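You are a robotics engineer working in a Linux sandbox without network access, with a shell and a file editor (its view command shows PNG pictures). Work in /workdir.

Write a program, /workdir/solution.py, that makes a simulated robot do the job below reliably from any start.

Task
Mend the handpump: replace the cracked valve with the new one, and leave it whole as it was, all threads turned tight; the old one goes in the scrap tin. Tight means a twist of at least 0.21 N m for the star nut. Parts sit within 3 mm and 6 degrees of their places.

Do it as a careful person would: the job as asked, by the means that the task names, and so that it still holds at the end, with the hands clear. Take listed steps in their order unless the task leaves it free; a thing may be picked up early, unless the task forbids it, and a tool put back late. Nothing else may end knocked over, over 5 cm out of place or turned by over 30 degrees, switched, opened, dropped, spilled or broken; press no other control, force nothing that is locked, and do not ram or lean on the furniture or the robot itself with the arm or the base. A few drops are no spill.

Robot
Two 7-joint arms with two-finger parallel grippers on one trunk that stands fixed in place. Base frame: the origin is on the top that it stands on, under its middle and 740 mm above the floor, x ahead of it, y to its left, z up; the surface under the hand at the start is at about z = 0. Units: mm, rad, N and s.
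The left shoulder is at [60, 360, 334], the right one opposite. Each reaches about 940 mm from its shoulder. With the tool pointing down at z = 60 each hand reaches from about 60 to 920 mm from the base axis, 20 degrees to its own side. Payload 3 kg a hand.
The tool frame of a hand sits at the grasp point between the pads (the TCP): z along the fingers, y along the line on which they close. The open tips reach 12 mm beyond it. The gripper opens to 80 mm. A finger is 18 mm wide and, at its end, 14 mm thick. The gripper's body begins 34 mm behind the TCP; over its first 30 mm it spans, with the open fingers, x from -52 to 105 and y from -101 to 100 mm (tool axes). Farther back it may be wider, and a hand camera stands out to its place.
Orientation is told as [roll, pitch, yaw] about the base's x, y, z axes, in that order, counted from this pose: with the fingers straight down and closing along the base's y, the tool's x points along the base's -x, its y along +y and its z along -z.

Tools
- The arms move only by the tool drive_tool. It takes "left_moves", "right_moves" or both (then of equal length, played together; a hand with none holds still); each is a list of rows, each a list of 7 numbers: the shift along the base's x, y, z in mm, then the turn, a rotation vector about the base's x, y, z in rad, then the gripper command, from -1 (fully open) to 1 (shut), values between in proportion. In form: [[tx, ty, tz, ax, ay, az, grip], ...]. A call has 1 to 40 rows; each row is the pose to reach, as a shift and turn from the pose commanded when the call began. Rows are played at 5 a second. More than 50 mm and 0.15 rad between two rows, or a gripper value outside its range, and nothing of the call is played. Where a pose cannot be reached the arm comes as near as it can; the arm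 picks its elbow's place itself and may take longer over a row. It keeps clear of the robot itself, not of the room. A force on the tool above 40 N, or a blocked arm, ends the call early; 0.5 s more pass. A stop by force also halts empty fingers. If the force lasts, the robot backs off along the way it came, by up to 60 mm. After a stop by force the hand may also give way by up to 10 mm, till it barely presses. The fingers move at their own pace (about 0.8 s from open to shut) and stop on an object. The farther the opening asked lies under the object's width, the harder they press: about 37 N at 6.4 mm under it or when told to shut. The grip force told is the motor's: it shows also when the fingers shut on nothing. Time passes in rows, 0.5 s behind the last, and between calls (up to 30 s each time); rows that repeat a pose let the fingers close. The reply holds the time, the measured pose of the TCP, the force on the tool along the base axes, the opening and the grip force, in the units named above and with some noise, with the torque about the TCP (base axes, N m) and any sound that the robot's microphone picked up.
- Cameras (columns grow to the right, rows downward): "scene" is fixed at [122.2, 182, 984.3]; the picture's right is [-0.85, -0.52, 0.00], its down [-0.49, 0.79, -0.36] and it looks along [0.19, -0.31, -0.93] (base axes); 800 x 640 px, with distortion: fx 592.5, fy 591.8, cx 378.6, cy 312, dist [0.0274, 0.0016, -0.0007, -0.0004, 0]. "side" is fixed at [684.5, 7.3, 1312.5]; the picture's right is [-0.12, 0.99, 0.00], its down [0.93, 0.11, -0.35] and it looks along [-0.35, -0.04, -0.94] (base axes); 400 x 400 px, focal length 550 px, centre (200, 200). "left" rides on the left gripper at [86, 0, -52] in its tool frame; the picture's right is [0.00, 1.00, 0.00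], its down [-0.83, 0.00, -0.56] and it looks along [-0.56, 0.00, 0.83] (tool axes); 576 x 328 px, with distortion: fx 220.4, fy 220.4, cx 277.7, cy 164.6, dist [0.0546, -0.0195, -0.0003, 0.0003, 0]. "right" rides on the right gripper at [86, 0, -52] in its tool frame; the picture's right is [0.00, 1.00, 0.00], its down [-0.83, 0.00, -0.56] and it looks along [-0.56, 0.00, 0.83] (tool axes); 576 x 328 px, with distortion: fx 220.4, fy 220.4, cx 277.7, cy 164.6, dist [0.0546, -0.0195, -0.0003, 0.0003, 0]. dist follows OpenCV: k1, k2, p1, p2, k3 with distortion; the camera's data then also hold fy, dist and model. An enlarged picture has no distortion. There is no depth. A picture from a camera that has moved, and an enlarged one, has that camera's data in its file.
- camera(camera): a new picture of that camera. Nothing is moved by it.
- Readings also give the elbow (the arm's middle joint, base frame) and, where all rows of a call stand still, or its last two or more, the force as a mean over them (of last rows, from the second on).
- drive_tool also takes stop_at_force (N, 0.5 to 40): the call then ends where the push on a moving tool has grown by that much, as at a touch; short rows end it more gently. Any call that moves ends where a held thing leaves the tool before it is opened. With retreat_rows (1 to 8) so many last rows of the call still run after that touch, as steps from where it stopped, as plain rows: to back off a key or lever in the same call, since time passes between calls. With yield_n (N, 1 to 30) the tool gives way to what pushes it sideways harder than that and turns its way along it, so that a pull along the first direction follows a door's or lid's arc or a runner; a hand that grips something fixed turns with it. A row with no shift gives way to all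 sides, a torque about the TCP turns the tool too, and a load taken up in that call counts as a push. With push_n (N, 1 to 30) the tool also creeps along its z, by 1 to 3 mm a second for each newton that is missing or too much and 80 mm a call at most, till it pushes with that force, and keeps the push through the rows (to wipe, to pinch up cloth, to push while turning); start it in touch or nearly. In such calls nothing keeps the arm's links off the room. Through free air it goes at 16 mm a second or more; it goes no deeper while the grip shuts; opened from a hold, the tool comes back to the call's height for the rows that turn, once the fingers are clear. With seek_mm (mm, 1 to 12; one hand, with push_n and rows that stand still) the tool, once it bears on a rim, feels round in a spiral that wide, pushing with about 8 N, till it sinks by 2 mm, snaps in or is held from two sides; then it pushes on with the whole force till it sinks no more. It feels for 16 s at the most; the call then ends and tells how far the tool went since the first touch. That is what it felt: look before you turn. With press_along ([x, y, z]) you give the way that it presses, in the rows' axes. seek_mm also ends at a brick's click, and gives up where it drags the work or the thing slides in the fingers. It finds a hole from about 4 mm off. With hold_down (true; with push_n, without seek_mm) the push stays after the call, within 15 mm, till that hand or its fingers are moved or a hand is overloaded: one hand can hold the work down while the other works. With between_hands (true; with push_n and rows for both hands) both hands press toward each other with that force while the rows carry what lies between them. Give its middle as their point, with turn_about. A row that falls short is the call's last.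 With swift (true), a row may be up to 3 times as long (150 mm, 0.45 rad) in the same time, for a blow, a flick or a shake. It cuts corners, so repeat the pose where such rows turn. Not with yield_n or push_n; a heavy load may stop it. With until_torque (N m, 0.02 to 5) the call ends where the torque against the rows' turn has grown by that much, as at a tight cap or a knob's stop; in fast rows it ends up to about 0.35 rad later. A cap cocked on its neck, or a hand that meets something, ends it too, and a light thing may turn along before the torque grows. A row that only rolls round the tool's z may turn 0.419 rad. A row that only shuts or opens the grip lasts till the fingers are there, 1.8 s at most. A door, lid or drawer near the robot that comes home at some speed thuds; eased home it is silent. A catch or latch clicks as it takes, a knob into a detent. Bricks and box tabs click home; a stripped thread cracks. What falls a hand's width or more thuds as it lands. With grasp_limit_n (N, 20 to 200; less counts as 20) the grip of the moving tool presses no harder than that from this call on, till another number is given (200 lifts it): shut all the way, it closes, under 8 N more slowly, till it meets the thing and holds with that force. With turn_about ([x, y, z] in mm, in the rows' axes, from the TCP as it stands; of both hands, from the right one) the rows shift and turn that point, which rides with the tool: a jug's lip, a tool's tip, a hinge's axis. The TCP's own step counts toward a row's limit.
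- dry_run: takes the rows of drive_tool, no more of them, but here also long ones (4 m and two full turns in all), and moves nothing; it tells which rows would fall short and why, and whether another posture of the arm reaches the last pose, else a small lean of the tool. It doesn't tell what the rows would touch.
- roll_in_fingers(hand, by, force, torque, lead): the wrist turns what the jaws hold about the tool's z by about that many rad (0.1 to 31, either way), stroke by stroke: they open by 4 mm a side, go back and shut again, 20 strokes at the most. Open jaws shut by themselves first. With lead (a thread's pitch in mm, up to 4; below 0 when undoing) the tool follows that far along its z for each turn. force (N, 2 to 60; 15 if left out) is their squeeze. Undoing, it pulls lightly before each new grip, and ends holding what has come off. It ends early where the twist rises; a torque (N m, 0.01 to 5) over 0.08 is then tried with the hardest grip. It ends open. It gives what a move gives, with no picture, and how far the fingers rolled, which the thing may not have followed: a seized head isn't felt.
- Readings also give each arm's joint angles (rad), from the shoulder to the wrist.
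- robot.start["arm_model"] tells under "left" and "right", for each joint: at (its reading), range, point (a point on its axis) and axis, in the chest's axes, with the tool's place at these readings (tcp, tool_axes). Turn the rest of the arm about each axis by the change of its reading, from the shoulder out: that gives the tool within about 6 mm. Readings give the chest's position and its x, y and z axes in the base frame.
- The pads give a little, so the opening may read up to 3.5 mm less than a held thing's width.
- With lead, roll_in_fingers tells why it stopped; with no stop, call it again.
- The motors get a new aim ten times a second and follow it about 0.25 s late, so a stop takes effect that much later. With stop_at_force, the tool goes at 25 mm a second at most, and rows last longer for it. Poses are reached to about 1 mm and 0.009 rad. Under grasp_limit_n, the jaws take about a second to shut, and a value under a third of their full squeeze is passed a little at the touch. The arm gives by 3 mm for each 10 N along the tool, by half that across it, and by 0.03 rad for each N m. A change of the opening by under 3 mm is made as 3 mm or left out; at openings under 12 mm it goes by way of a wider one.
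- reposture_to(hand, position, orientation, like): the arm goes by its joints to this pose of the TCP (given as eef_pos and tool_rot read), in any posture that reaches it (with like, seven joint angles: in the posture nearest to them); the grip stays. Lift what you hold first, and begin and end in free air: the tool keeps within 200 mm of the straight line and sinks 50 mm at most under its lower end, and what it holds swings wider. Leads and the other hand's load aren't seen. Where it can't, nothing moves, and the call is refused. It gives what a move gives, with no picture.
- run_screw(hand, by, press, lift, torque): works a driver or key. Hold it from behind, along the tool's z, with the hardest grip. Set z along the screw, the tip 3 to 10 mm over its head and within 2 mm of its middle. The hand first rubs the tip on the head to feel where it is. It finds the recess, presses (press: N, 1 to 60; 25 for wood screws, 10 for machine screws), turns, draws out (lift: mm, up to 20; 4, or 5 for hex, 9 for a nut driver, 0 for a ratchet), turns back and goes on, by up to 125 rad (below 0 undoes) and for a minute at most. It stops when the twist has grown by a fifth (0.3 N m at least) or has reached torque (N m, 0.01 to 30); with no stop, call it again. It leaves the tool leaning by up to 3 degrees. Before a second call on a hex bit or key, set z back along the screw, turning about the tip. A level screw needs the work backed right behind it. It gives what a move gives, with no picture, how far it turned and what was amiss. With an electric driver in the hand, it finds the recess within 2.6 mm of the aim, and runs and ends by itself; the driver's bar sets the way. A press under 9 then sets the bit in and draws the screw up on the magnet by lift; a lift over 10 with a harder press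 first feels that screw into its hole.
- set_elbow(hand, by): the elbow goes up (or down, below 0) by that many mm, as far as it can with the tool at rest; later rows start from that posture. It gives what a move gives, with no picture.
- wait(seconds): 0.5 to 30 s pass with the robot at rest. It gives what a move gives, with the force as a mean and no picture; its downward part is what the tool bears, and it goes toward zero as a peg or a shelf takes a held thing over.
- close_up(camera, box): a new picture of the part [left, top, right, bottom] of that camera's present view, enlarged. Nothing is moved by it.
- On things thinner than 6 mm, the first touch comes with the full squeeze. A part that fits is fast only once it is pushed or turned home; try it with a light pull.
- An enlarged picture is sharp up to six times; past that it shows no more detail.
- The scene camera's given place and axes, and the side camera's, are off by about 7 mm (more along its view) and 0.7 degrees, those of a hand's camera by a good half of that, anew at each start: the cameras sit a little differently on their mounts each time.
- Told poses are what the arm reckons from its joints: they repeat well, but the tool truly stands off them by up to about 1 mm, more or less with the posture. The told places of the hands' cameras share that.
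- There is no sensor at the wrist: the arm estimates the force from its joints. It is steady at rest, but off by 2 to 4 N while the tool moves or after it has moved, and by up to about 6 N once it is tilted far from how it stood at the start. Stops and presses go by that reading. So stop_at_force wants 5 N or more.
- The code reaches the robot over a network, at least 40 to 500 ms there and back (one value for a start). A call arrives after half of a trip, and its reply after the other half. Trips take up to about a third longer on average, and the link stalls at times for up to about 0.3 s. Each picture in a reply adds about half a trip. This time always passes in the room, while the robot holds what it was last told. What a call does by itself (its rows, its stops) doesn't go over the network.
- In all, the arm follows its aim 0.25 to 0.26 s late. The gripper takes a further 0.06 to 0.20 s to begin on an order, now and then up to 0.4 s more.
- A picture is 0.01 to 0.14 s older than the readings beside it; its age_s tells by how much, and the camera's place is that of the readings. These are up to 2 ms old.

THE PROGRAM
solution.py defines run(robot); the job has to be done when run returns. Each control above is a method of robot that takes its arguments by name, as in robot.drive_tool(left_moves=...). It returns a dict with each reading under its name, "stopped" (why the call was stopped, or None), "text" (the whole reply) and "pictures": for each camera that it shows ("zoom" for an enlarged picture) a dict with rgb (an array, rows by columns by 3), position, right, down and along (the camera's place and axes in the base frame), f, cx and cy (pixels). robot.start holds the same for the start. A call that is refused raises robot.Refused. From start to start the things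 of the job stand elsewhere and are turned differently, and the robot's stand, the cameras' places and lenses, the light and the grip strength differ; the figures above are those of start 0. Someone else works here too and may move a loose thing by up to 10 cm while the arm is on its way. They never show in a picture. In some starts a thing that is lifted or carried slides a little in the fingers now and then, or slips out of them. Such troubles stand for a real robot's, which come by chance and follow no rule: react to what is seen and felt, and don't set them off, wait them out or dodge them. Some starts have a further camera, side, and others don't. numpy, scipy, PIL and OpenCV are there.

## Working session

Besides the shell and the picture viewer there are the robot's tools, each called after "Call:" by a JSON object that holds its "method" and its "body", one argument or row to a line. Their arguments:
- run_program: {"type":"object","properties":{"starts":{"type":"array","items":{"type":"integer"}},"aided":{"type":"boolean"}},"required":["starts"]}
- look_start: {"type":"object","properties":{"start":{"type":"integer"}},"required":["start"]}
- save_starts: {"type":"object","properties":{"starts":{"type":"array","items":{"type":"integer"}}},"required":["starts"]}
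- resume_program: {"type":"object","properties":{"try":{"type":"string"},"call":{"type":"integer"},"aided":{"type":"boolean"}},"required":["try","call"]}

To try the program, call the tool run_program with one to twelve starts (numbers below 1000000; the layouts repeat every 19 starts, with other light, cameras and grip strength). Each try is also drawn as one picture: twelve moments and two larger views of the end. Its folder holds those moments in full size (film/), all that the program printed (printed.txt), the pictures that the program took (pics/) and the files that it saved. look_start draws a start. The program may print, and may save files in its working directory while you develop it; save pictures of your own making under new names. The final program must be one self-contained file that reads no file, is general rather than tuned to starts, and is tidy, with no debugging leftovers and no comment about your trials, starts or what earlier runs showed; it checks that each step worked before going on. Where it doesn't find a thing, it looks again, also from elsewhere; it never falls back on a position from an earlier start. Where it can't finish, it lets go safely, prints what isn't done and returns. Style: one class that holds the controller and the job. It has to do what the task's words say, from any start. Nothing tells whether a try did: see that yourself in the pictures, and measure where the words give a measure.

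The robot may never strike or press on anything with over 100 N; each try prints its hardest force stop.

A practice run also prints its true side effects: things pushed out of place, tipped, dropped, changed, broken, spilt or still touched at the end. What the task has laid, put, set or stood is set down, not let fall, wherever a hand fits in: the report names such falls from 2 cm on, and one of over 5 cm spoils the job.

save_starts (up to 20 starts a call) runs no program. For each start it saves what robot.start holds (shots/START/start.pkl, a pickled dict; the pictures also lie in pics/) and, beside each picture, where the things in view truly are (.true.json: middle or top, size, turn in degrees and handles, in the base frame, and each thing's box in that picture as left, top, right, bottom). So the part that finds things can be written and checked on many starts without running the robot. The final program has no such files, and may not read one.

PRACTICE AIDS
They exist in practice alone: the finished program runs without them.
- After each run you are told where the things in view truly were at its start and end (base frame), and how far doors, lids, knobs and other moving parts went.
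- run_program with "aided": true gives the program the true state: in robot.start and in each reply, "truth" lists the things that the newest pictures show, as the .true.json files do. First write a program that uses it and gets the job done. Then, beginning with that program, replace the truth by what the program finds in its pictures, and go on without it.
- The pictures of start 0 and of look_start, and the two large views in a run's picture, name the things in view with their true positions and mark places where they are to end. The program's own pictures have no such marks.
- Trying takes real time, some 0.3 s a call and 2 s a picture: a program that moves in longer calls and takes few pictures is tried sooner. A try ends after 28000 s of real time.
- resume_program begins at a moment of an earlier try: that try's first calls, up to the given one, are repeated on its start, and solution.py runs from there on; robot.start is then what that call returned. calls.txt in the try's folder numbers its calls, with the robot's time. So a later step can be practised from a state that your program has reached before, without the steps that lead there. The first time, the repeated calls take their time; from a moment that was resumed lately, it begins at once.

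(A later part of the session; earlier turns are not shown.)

View /workdir/pics/m0.png

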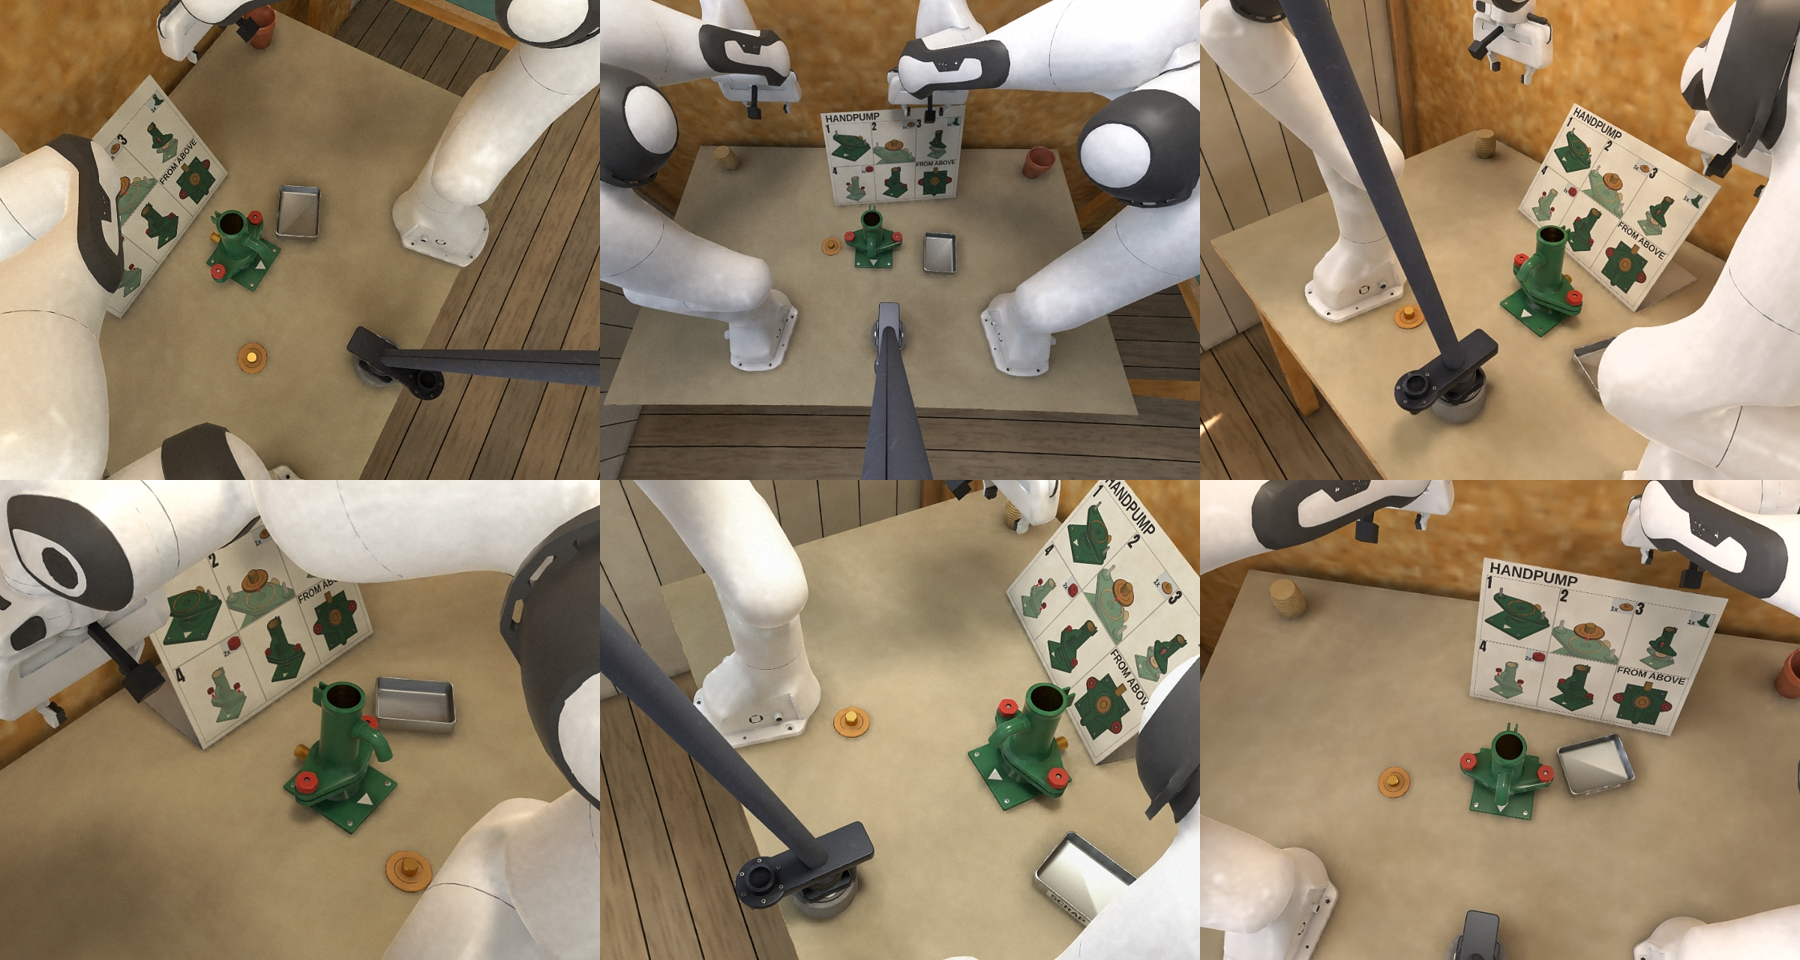

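View /workdir/pics/m6.png

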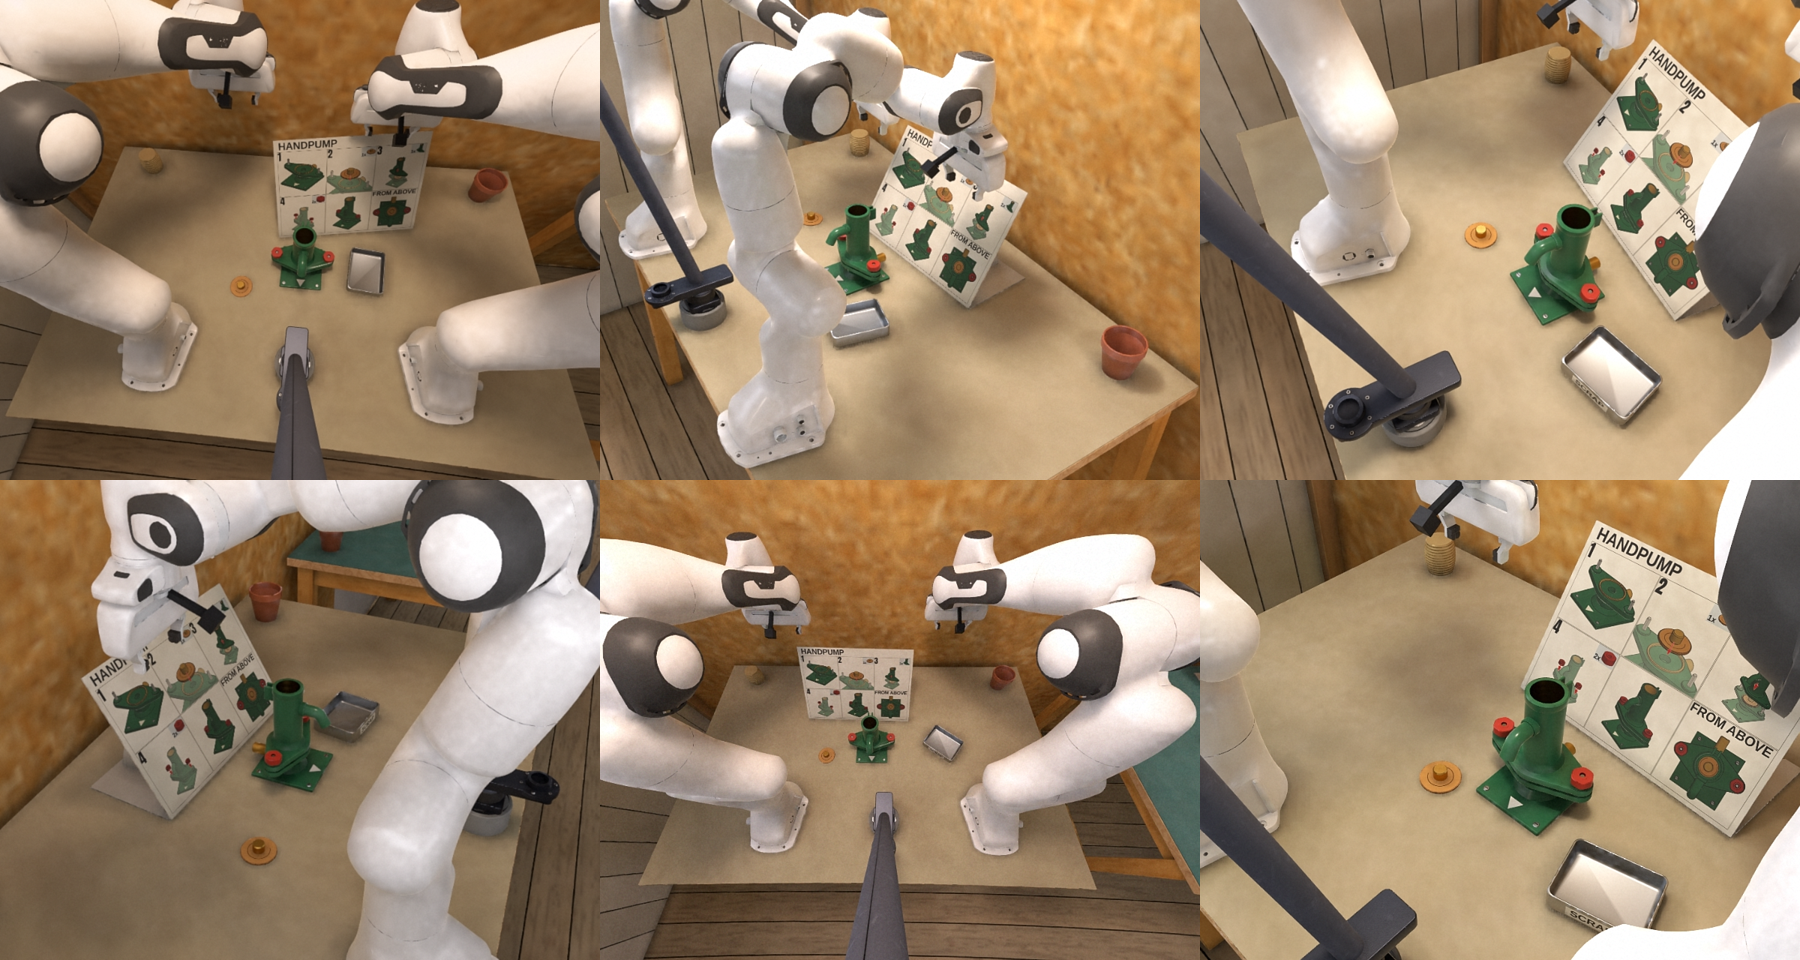

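View /workdir/pics/m12.png

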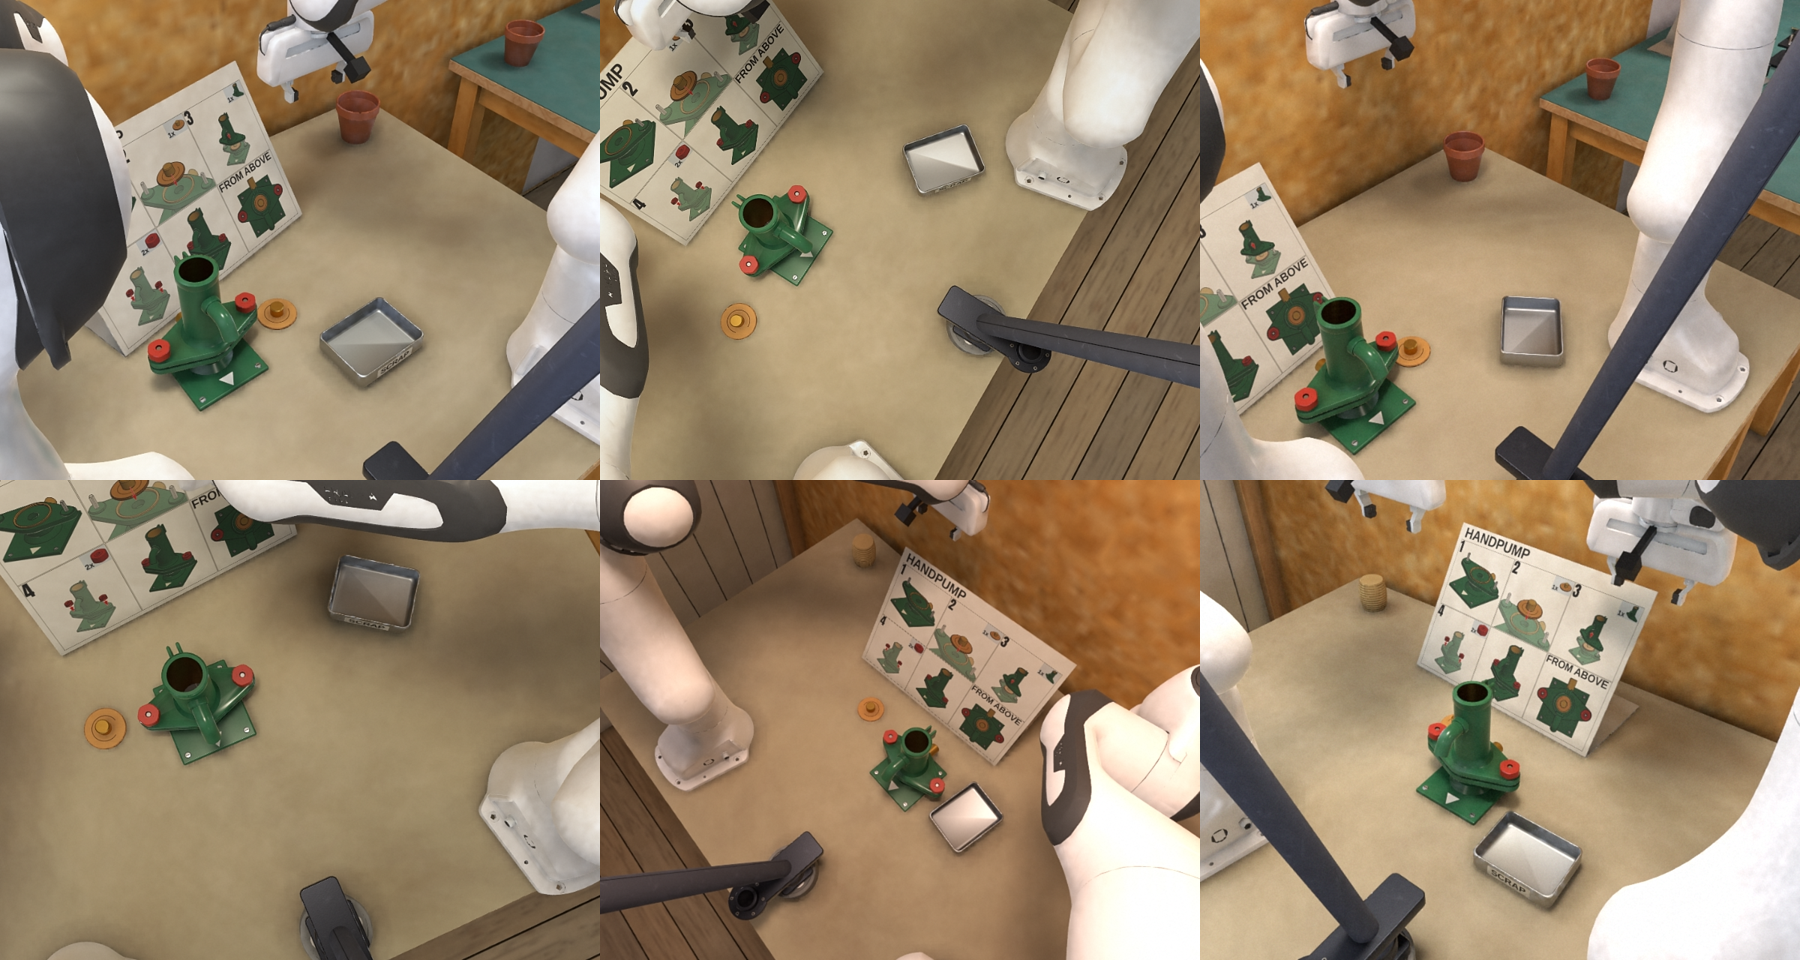

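```bash
cd /workdir; cat > solution.py <<'E'
import numpy as np
def run(robot):
    r=robot.close_up(camera='scene', box=[365,95,720,350])
    print(r['text'])
    print({k:v for k,v in r['pictures']['zoom'].items() if k!='rgb'}, r['pictures']['zoom']['rgb'].shape)
    r=robot.close_up(camera='scene', box=[330,310,490,460])
    print({k:v for k,v in r['pictures']['zoom'].items() if k!='rgb'}, r['pictures']['zoom']['rgb'].shape)
    r=robot.close_up(camera='scene', box=[210,330,310,430])
    r=robot.close_up(camera='scene', box=[480,100,640,230])
    r=robot.close_up(camera='left', box=[180,100,380,260])
    print({k:v for k,v in r['pictures']['zoom'].items() if k!='rgb'}, r['pictures']['zoom']['rgb'].shape)
    r=robot.camera(camera='scene')
    print(r['text'])
    r=robot.drive_tool(left_moves=[[0,0,10,0,0,0,-1]])
    print(r['text']); print(r.keys()); print(r['pictures'].keys())
E
```

```text
(no output)
```

Call:
{"method": "run_program", "body": {
  "starts": [5],
  "aided": true
}}

```text
start 5: the program ran to its end; ended at 5 s after 7 calls; force stops 0; side effects: none; picture: runs/002_start5/film.png
truly, at the start (base frame, mm): new valve middle [284.0, 216.0, 11.0], turned -25.0 degrees; pump barrel middle [308.0, 0.0, 122.0], turned -90.0 degrees; star nut middle [328.0, 72.0, 72.0], turned -90.0 degrees; star nut middle [328.0, -72.0, 72.0], turned -90.0 degrees; pump scrap top [379.0, -169.0, 4.0], turned -66.0 degrees; leaflet middle [578.0, -112.0, 133.0], turned -93.0 degrees; scrap tin middle [379.0, -169.0, 15.0], turned -66.0 degrees; clay pot middle [628.0, -560.0, 43.0], turned -90.0 degrees
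truly, at the end (base frame, mm): new valve middle [284.0, 216.0, 11.0], turned -25.0 degrees; pump barrel middle [308.0, 0.0, 122.0], turned -90.0 degrees; star nut middle [328.0, 72.0, 72.0], turned -90.0 degrees; star nut middle [328.0, -72.0, 72.0], turned -90.0 degrees; pump scrap top [379.0, -169.0, 4.0], turned -66.0 degrees; leaflet middle [578.0, -112.0, 133.0], turned -93.0 degrees; scrap tin middle [379.0, -169.0, 15.0], turned -66.0 degrees; clay pot middle [628.0, -560.0, 43.0], turned -90.0 degrees
2.27 times; it has an f, cx and cy of its own
{'position': array([ 44.1, -15.7, 983. ]), 'right': array([ 0.1636, -0.9865,  0.    ]), 'down': array([-0.9058, -0.1502, -0.3962]), 'along': array([ 0.3909,  0.0648, -0.9182]), 'f': 1546.2, 'cx': 30.6, 'cy': 522.2, 'age_s': 0.066} (640, 800, 3)
{'position': array([ 44.1, -15.7, 983. ]), 'right': array([ 0.1636, -0.9865,  0.    ]), 'down': array([-0.9058, -0.1502, -0.3962]), 'along': array([ 0.3909,  0.0648, -0.9182]), 'f': 2908.4, 'cx': 266.1, 'cy': 8.5, 'age_s': 0.105} (640, 800, 3)
{'position': array([523. , 235.4, 422.6]), 'right': array([ 4.e-04,  1.e+00, -4.e-04]), 'down': array([ 8.265e-01, -1.000e-04,  5.630e-01]), 'along': array([ 5.630e-01, -5.000e-04, -8.265e-01]), 'f': 452.9, 'cx': 283.4, 'cy': 131.9, 'age_s': 0.037} (326, 576, 3)
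taken
time: 4.4
left_eef_pos: [608.4, 234.7, 381.5]
left_tool_rot: [0.0, 0.0, 0.0]
left_wrist_force: [0.2, 0.4, 0.1]
left_wrist_torque: [0.08, -0.04, 0.03]
left_finger_gap: 80.0
left_finger_force: 0.1
left_joint angles: [0.145, 0.012, 0.08, 1.925, -0.002, 1.204, 0.225]
left_elbow: [144.1, 340.9, 649.0]
right_eef_pos: [653.7, -225.3, 306.2]
right_tool_rot: [0.0, 0.0, 0.0]
right_wrist_force: [0.1, 0.0, 0.0]
right_wrist_torque: [0.03, 0.02, 0.02]
right_finger_gap: 80.0
right_finger_force: 0.1
right_joint angles: [0.131, 0.206, 0.099, 1.871, -0.024, 1.066, 0.239]
right_elbow: [203.1, -333.1, 627.1]
left joints allow a turn about the tool's z of: [3.84, -1.745]
chest position: [-0.0, -0.1, 334.1]
chest axes: [[1.0, 0.0, 0.0], [0.0, 1.0, 0.0], [0.0, 0.0, 1.0]]
dict_keys(['stopped', 'text', 'time', 'left_eef_pos', 'left_tool_rot', 'left_wrist_force', 'left_wrist_torque', 'left_finger_gap', 'left_finger_force', 'left_joint angles', 'left_elbow', 'right_eef_pos', 'right_tool_rot', 'right_wrist_force', 'right_wrist_torque', 'right_finger_gap', 'right_finger_force', 'right_joint angles', 'right_elbow', "left joints allow a turn about the tool's z of", 'chest position', 'chest axes', 'truth', 'pictures'])
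dict_keys([])
```

```bash
cd /workdir; ls -R runs/002_start5; cat runs/002_start5/calls.txt; head -5 runs/002_start5/printed.txt
```

```text
runs/002_start5:
calls.txt
film
film.png
pics
printed.txt
solution.py

runs/002_start5/film:
00_0s.png
01_0s.png
02_0s.png
03_3s.png
04_3s.png
05_3s.png
06_3s.png
07_3s.png
08_3s.png
09_5s.png
10_5s.png
11_5s.png

runs/002_start5/pics:
000_left.json
000_left.png
000_right.json
000_right.png
000_scene.json
000_scene.png
000_side.json
000_side.png
001_zoom.json
001_zoom.png
002_zoom.json
002_zoom.png
003_zoom.json
003_zoom.png
004_zoom.json
004_zoom.png
005_zoom.json
005_zoom.png
006_scene.json
006_scene.png
1 0.3 s close_up
2 0.8 s close_up
3 1.4 s close_up
4 2.0 s close_up
5 2.6 s close_up
6 3.2 s camera
7 4.4 s drive_tool
2.27 times; it has an f, cx and cy of its own
{'position': array([ 44.1, -15.7, 983. ]), 'right': array([ 0.1636, -0.9865,  0.    ]), 'down': array([-0.9058, -0.1502, -0.3962]), 'along': array([ 0.3909,  0.0648, -0.9182]), 'f': 1546.2, 'cx': 30.6, 'cy': 522.2, 'age_s': 0.066} (640, 800, 3)
{'position': array([ 44.1, -15.7, 983. ]), 'right': array([ 0.1636, -0.9865,  0.    ]), 'down': array([-0.9058, -0.1502, -0.3962]), 'along': array([ 0.3909,  0.0648, -0.9182]), 'f': 2908.4, 'cx': 266.1, 'cy': 8.5, 'age_s': 0.105} (640, 800, 3)
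{'position': array([523. , 235.4, 422.6]), 'right': array([ 4.e-04,  1.e+00, -4.e-04]), 'down': array([ 8.265e-01, -1.000e-04,  5.630e-01]), 'along': array([ 5.630e-01, -5.000e-04, -8.265e-01]), 'f': 452.9, 'cx': 283.4, 'cy': 131.9, 'age_s': 0.037} (326, 576, 3)
taken
```

View /workdir/runs/002_start5/pics/001_zoom.png

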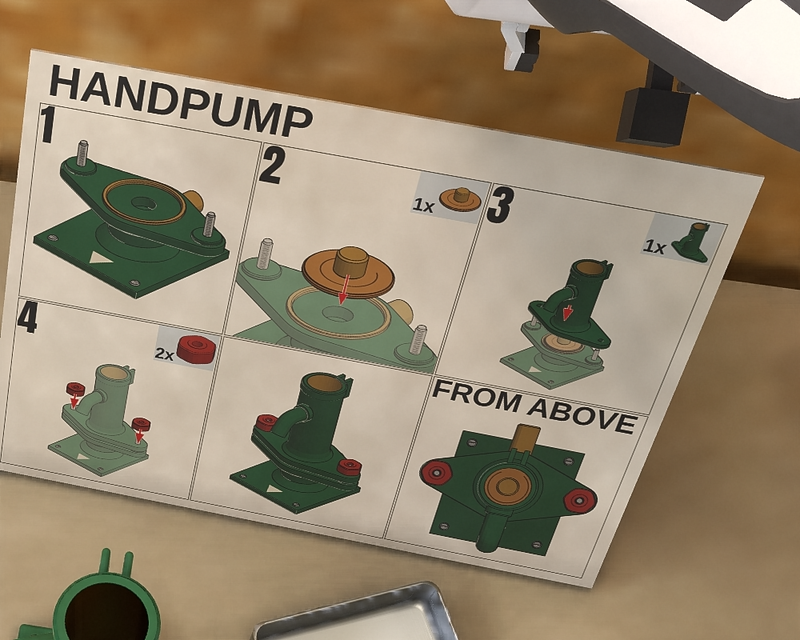

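View /workdir/runs/002_start5/pics/002_zoom.png

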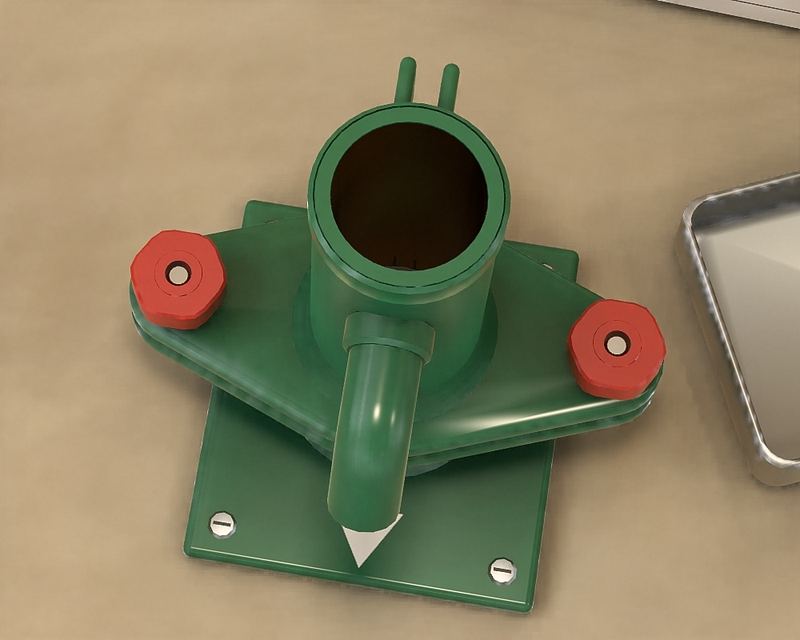

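View /workdir/runs/002_start5/pics/003_zoom.png

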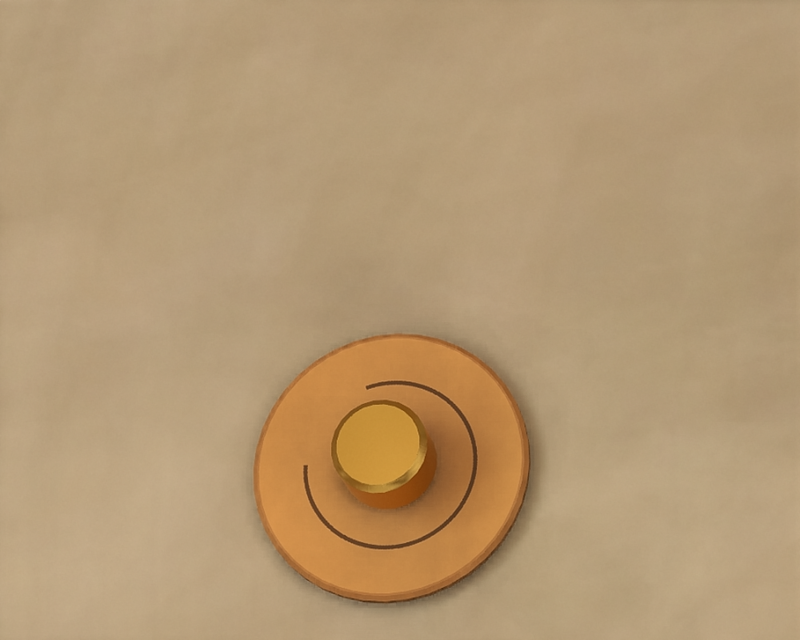

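View /workdir/runs/002_start5/film.png

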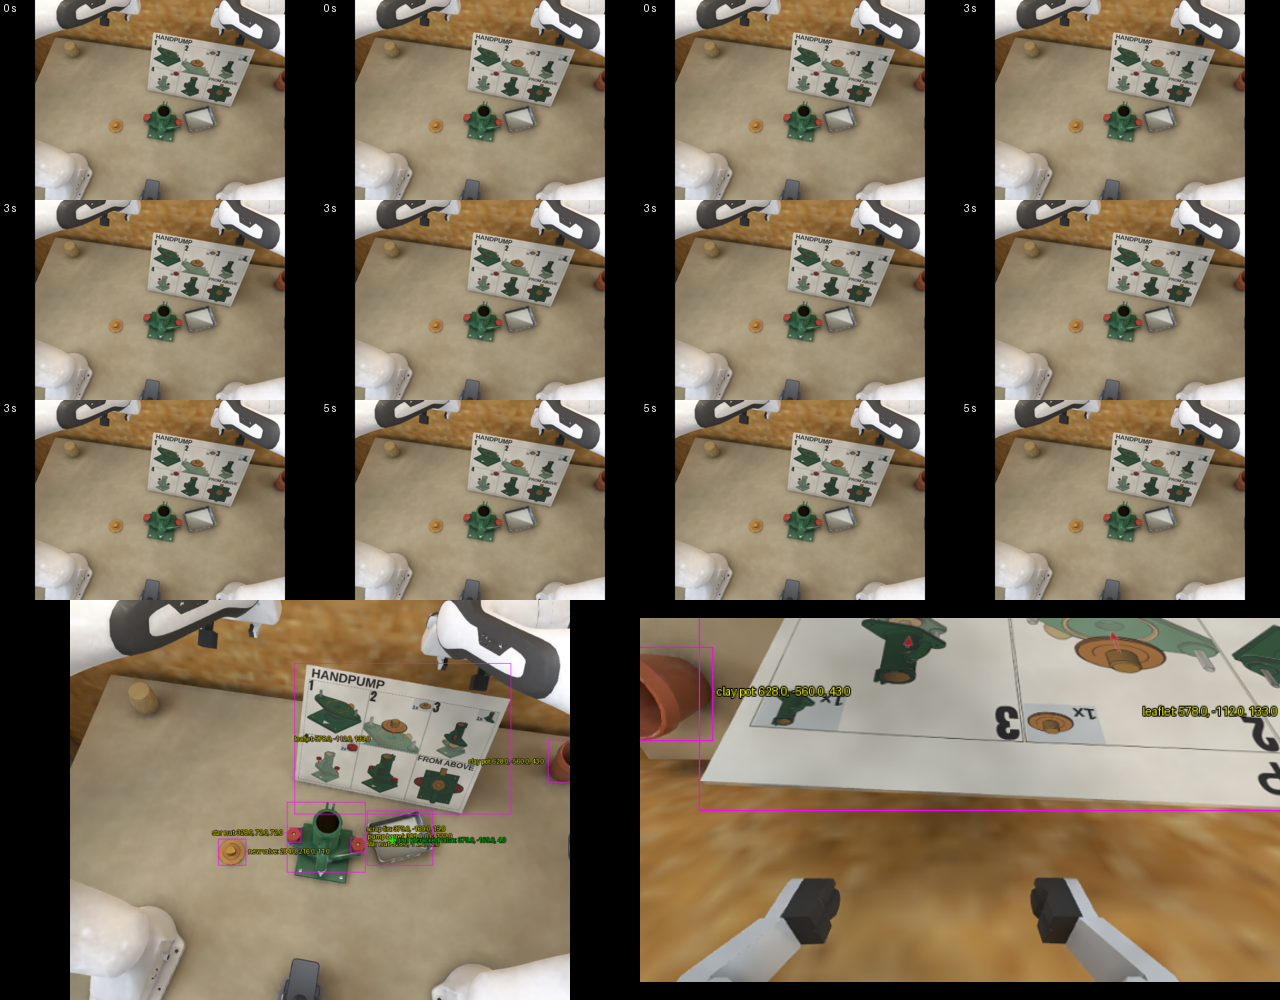

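```bash
cd /workdir; mkdir -p dev; cat > dev/lib.py <<'E'
import numpy as np, cv2
from scipy.spatial.transform import Rotation as Rot
DOWN=np.diag([-1.,1.,-1.])
def rv(v): return Rot.from_rotvec(v).as_matrix()
def rz(a): return rv([0,0,a])
def ori(yaw,tilt=0.):
    "tool x (camera side) heading = yaw+pi ; tilt leans the wrist toward the camera side"
    return rz(yaw)@rv([0,-tilt,0])@DOWN
class Dev:
    def __init__(s,robot):
        s.robot=robot; s.last=robot.start; s.cmd={}; s.grip={}
        for h in('left','right'):
            s.cmd[h]=s.pose(h); s.grip[h]=1-s.last[h+'_finger_gap']/40
    def pose(s,h):
        return np.array(s.last[h+'_eef_pos']),Rot.from_euler('xyz',s.last[h+'_tool_rot']).as_matrix()@DOWN
    def show(s,h,tag=''):
        r=s.last
        print(tag,'t',r['time'],h,r[h+'_eef_pos'],r[h+'_tool_rot'],'F',r[h+'_wrist_force'],'T',r[h+'_wrist_torque'],'gap',r[h+'_finger_gap'],r[h+'_finger_force'],'stop',r['stopped'], {k:v for k,v in r.items() if 'sound' in k or 'heard' in k})
    def play(s,h,poses,**kw):
        for i in range(0,len(poses),40):
            p0,R0=s.cmd[h]; ch=poses[i:i+40]
            rows=[[*map(float,p-p0),*map(float,Rot.from_matrix(R@R0.T).as_rotvec()),float(np.clip(g,-1,1))] for p,R,g in ch]
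            s.last=s.robot.drive_tool(**{h+'_moves':rows},**kw)
            s.grip[h]=ch[-1][2]
            if s.last['stopped']:
                s.cmd[h]=s.pose(h); return False
            s.cmd[h]=(ch[-1][0],ch[-1][1])
        return True
    def seg(s,a,b,g,step=30,turn=0.13):
        w=Rot.from_matrix(b[1]@a[1].T).as_rotvec()
        n=max(1,int(np.ceil(max(np.linalg.norm(b[0]-a[0])/step,np.linalg.norm(w)/turn))))
        return [(a[0]+(b[0]-a[0])*k/n,rv(w*k/n)@a[1],g) for k in range(1,n+1)]
    def move(s,h,p=None,R=None,gap=None,step=30,turn=0.13,hold=0,**kw):
        a=s.cmd[h]; b=(a[0] if p is None else np.array(p,float),a[1] if R is None else R)
        g=s.grip[h] if gap is None else 1-gap/40
        ps=s.seg(a,b,g,step,turn); ps+=[ps[-1]]*hold
        return s.play(h,ps,**kw)
    def zoom(s,cam,box):
        s.z=s.robot.close_up(camera=cam,box=[int(b) for b in box]); return s.z['pictures']['zoom']
    def pic(s,cam):
        s.z=s.robot.camera(camera=cam); return s.z['pictures'][cam]
    def truth(s,name,r=None):
        t=(r or s.robot.start)['truth']
        if isinstance(t,dict): t=t['things']
        return [x for x in t if x['name']==name]
def project(c,P):
    d=np.atleast_2d(P)-c['position']
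    x,y,z=d@c['right'],d@c['down'],d@c['along']; x=x/z;y=y/z
    if 'dist' in c:
        k1,k2,p1,p2,k3=c['dist']; r=x*x+y*y; k=1+k1*r+k2*r*r+k3*r**3
        x,y=x*k+2*p1*x*y+p2*(r+2*x*x),y*k+p1*(r+2*y*y)+2*p2*x*y
    return np.stack([c['f']*x+c['cx'],c.get('fy',c['f'])*y+c['cy']],1)
E
cat > dev/e1.py <<'E'
def run(robot):
    d=Dev(robot); print(robot.start['truth'])
    pi=np.pi
    d.move('right',[450,-225,340]); d.move('right',[300,-250,300]); d.show('right')
    # left camera looks at the right hand, level
    d.move('left',[400,235,380])
    d.move('left',[300,150,330],ori(pi/2+pi-0.001-0*pi,0) if False else ori(-pi/2,0)); d.show('left'); print(d.last['left_joint angles'])
    d.move('left',[300,50,380],ori(-pi/2,np.radians(56))); d.show('left'); print(d.last['left_joint angles'])
    c=d.pic('left'); print({k:v for k,v in c.items() if k!='rgb'})
    u=project(c,[300,-250,370])[0]; d.zoom('left',[u[0]-110,u[1]-65,u[0]+110,u[1]+65])
    u=project(c,[250,-250,330])[0]; d.zoom('left',[u[0]-60,u[1]-35,u[0]+60,u[1]+35])
    d.move('right',None,ori(pi/2,0)); d.show('right'); print(d.last['right_joint angles'])
    u=project(c,[300,-250,370])[0]; d.zoom('left',[u[0]-110,u[1]-65,u[0]+110,u[1]+65])
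    u=project(c,[300,-250,305])[0]; d.zoom('left',[u[0]-50,u[1]-28,u[0]+50,u[1]+28])
    # look at nuts
    d.move('left',[328,200,300],ori(-pi/2,0))
    d.move('left',[328,150,170],ori(-pi/2,0)); d.show('left'); print(d.last['left_joint angles'])
    c=d.pic('left'); u=project(c,[328,72,80])[0]; d.zoom('left',[u[0]-48,u[1]-27,u[0]+48,u[1]+27])
    d.move('left',[328,140,120],ori(-pi/2,np.radians(35))); d.show('left'); print(d.last['left_joint angles'])
    c=d.pic('left'); u=project(c,[328,72,70])[0]; d.zoom('left',[u[0]-48,u[1]-27,u[0]+48,u[1]+27])
    print(d.z.get('truth'))
E
cat dev/lib.py dev/e1.py > solution.py
```

```text
(no output)
```

Call:
{"method": "run_program", "body": {
  "starts": [5],
  "aided": true
}}

```text
start 5: the program ran to its end; ended at 28 s after 18 calls; force stops 0; side effects: none; picture: runs/003_start5/film.png
truly, at the start (base frame, mm): new valve middle [284.0, 216.0, 11.0], turned -25.0 degrees; pump barrel middle [308.0, 0.0, 122.0], turned -90.0 degrees; star nut middle [328.0, 72.0, 72.0], turned -90.0 degrees; star nut middle [328.0, -72.0, 72.0], turned -90.0 degrees; pump scrap top [379.0, -169.0, 4.0], turned -66.0 degrees; leaflet middle [578.0, -112.0, 133.0], turned -93.0 degrees; scrap tin middle [379.0, -169.0, 15.0], turned -66.0 degrees; clay pot middle [628.0, -560.0, 43.0], turned -90.0 degrees
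truly, at the end (base frame, mm): new valve middle [284.0, 216.0, 11.0], turned -25.0 degrees; pump barrel middle [308.0, 0.0, 122.0], turned -90.0 degrees; star nut middle [328.0, 72.0, 72.0], turned -90.0 degrees; star nut middle [328.0, -72.0, 72.0], turned -90.0 degrees; pump scrap top [379.0, -169.0, 4.0], turned -66.0 degrees; scrap tin middle [379.0, -169.0, 15.0], turned -66.0 degrees; leaflet middle [578.0, -112.0, 133.0], turned -93.0 degrees
p tin', 'centre': [379.0, -169.0, 15.0], 'size': [130.0, 100.0, 30.0], 'yaw': -66.0, 'tilt': 0, 'foot_top_z': [0.0, 30.0]}, {'name': 'clay pot', 'centre': [628.0, -560.0, 43.0], 'size': [90.0, 88.0, 85.0], 'yaw': -90.0, 'tilt': 0, 'foot_top_z': [0.0, 85.0]}]
 t 4.3 right [299.9, -249.9, 299.9] [0.0, -0.003, 0.0] F [-0.2, -0.6, 1.3] T [0.26, 0.13, 0.0] gap 80.0 0.1 stop None {}
 t 10.2 left [300.0, 149.9, 329.8] [-0.002, 0.0, -1.571] F [-0.4, 1.3, -0.1] T [-0.1, -0.06, 0.01] gap 80.0 0.0 stop None {}
[0.698, -0.74, 0.019, 2.742, 0.016, 1.14, -0.864]
 t 12.7 left [300.2, 49.6, 380.0] [-0.005, -0.981, -1.569] F [-1.2, 0.3, 0.6] T [0.03, 0.05, -0.03] gap 80.0 0.1 stop None {}
[1.265, -0.901, -0.461, 2.925, 0.752, 0.377, -1.365]
{'position': array([301.3, 141.7, 336.5]), 'right': array([ 1.    , -0.0031, -0.0015]), 'down': array([0.0015, 0.0061, 1.    ]), 'along': array([-0.0031, -1.    ,  0.0061]), 'f': 220.4, 'cx': 277.7, 'cy': 164.6, 'fy': 220.4, 'dist': array([ 0.0546, -0.0195, -0.0003,  0.0003,  0.    ]), 'model': 'radial', 'age_s': 0.03}
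 t 18.0 right [300.2, -250.2, 300.4] [0.002, 0.0, 1.573] F [-2.6, -0.2, 0.6] T [0.12, -0.23, 0.09] gap 80.0 0.1 stop None {}
[0.625, -0.962, -0.197, 2.927, -0.173, 1.175, -0.993]
 t 23.7 left [327.9, 150.2, 170.1] [0.0, 0.004, -1.569] F [-0.9, 0.6, 0.4] T [0.09, -0.14, 0.04] gap 80.0 0.0 stop None {}
[0.658, -0.316, 0.007, 2.902, -0.002, 0.557, -0.901]
 t 26.9 left [328.3, 140.1, 120.0] [0.002, -0.609, -1.567] F [-0.4, 0.4, 0.4] T [0.07, 0.07, 0.01] gap 80.0 0.1 stop None {}
[1.658, -0.204, -1.031, 2.876, 1.56, 0.314, -2.466]
[{'name': 'new valve', 'centre': [284.0, 216.0, 11.0], 'size': [64.0, 64.0, 21.0], 'yaw': -25.0, 'tilt': 0, 'foot_top_z': [0.0, 21.0]}, {'name': 'pump barrel', 'centre': [308.0, 0.0, 122.0], 'size': [178.0, 131.0, 135.0], 'yaw': -90.0, 'tilt': 0, 'foot_top_z': [54.0, 189.0]}, {'name': 'star nut', 'centre': [328.0, 72.0, 72.0], 'size': [31.0, 31.0, 16.0], 'yaw': -90.0, 'tilt': 0, 'foot_top_z': [64.0, 80.0]}, {'name': 'star nut', 'centre': [328.0, -72.0, 72.0], 'size': [31.0, 31.0, 16.0], 'yaw': -90.0, 'tilt': 0, 'foot_top_z': [64.0, 80.0]}, {'name': 'pump scrap', 'top': [379.0, -169.0, 4.0], 'size': [124.0, 94.0], 'yaw': -66.0}, {'name': 'scrap tin', 'centre': [379.0, -169.0, 15.0], 'size': [130.0, 100.0, 30.0], 'yaw': -66.0, 'tilt': 0, 'foot_top_z': [0.0, 30.0]}, {'name': 'leaflet', 'centre': [578.0, -112.0, 133.0], 'size': [420.0, 193.0, 265.0], 'yaw': -93.0, 'tilt': 0, 'foot_top_z': [0.0, 265.0]}]
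```

```bash
cd /workdir; cat > dev/mont.py <<'E'
import sys,glob
from PIL import Image,ImageDraw
# mont.py out cols width files...
out,cols,w=sys.argv[1],int(sys.argv[2]),int(sys.argv[3]); fs=sys.argv[4:]
ims=[Image.open(f).convert('RGB') for f in fs]
ims=[i.resize((w,int(i.height*w/i.width)),Image.LANCZOS) if i.width!=w else i for i in ims]
h=max(i.height for i in ims)
W=Image.new('RGB',(cols*w,h*((len(ims)+cols-1)//cols)))
for k,i in enumerate(ims):
    ImageDraw.Draw(i).text((3,3),fs[k].split('/')[-1],fill=(0,255,255))
    W.paste(i,((k%cols)*w,(k//cols)*h))
W.save(out)
E
ls runs/003_start5/pics/*.png; python3 dev/mont.py pics/a.png 3 576 $(ls runs/003_start5/pics/*.png | grep -v 000_)
```

```text
runs/003_start5/pics/000_left.png
runs/003_start5/pics/000_right.png
runs/003_start5/pics/000_scene.png
runs/003_start5/pics/000_side.png
runs/003_start5/pics/008_left.png
runs/003_start5/pics/009_zoom.png
runs/003_start5/pics/010_zoom.png
runs/003_start5/pics/013_zoom.png
runs/003_start5/pics/014_zoom.png
runs/003_start5/pics/018_left.png
runs/003_start5/pics/019_zoom.png
runs/003_start5/pics/021_left.png
runs/003_start5/pics/022_zoom.png
```

View /workdir/pics/a.png

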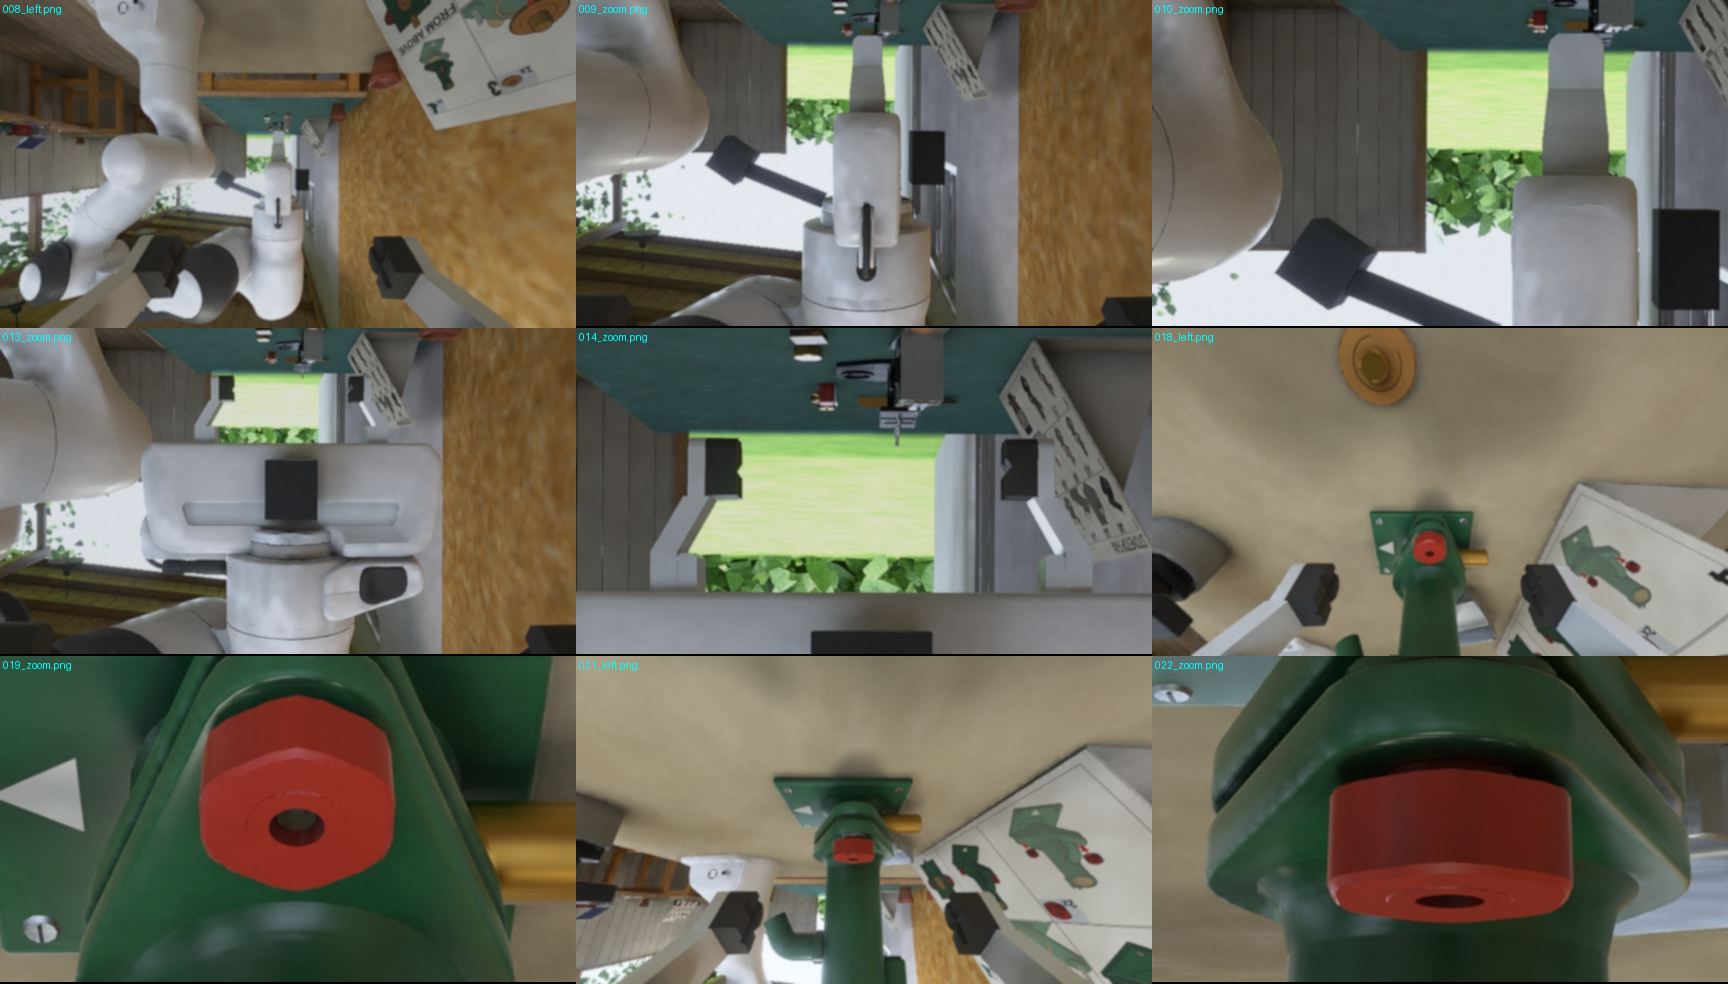

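```bash
cd /workdir; cat >> dev/lib.py <<'E'
def nutpose(c,yaw,tilt=np.radians(25),dz=6.):
    R=ori(yaw,tilt); return np.array(c,float)-R@np.array([0,0,dz]),R
def arc(c,y0,y1,g,tilt=np.radians(25),step=0.12,rise=0.):
    n=max(1,int(np.ceil(abs(y1-y0)/step)))
    return [(*nutpose(np.array(c,float)+[0,0,rise*k/n],y0+(y1-y0)*k/n,tilt),g) for k in range(1,n+1)]
E
cat > dev/e2.py <<'E'
def run(robot):
    d=Dev(robot); pi=np.pi; rad=np.radians; h='left'
    n=max(d.truth('star nut'),key=lambda t:t['centre'][1])['centre']
    c=np.array([n[0],n[1],75.5])
    d.move(h,[420,235,380])
    y0=-pi/2-rad(45); y1=-pi/2+rad(15)
    p,R=nutpose(c,y0)
    d.move(h,p+[0,30,200],R,gap=44)
    d.move(h,p+[0,0,40]); d.show(h); print(d.last['left_joint angles'],d.last['left_elbow'])
    d.move(h,p,step=8,hold=2); d.show(h)
    cam=d.pic(h); u=project(cam,c)[0]; box=[u[0]-80,u[1]-45,u[0]+80,u[1]+45]; d.zoom(h,box)
    op=1-40/40
    for k in range(12):
        d.play(h,[(*nutpose(c,y0),1)]*3); d.show(h,'grip')
        if k==0:
            d.zoom(h,box)
            for j in range(6):
                d.play(h,arc(c,y0+j*rad(2),y0+(j+1)*rad(2),1)*3); d.show(h,' part')
            ok=d.play(h,arc(c,y0+rad(12),y1,1))
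        else: ok=d.play(h,arc(c,y0,y1,1))
        d.show(h,'turned')
        if k==0: print(d.last['text']); d.pic('scene'); d.pic(h)
        if not ok: break
        d.play(h,[(*nutpose(c+[0,0,2.5],y1),1)]*3); d.show(h,'pull')
        d.play(h,[(*nutpose(c,y1),1),(*nutpose(c,y1),op)]+arc(c,y1,y0,op,step=0.145)); d.show(h,'back')
        if k%3==2: d.zoom(h,box); print([ (t['centre'],t['yaw'],t['tilt']) for t in d.truth('star nut',d.z)])
E
cat dev/lib.py dev/e2.py > solution.py
```

```text
(no output)
```

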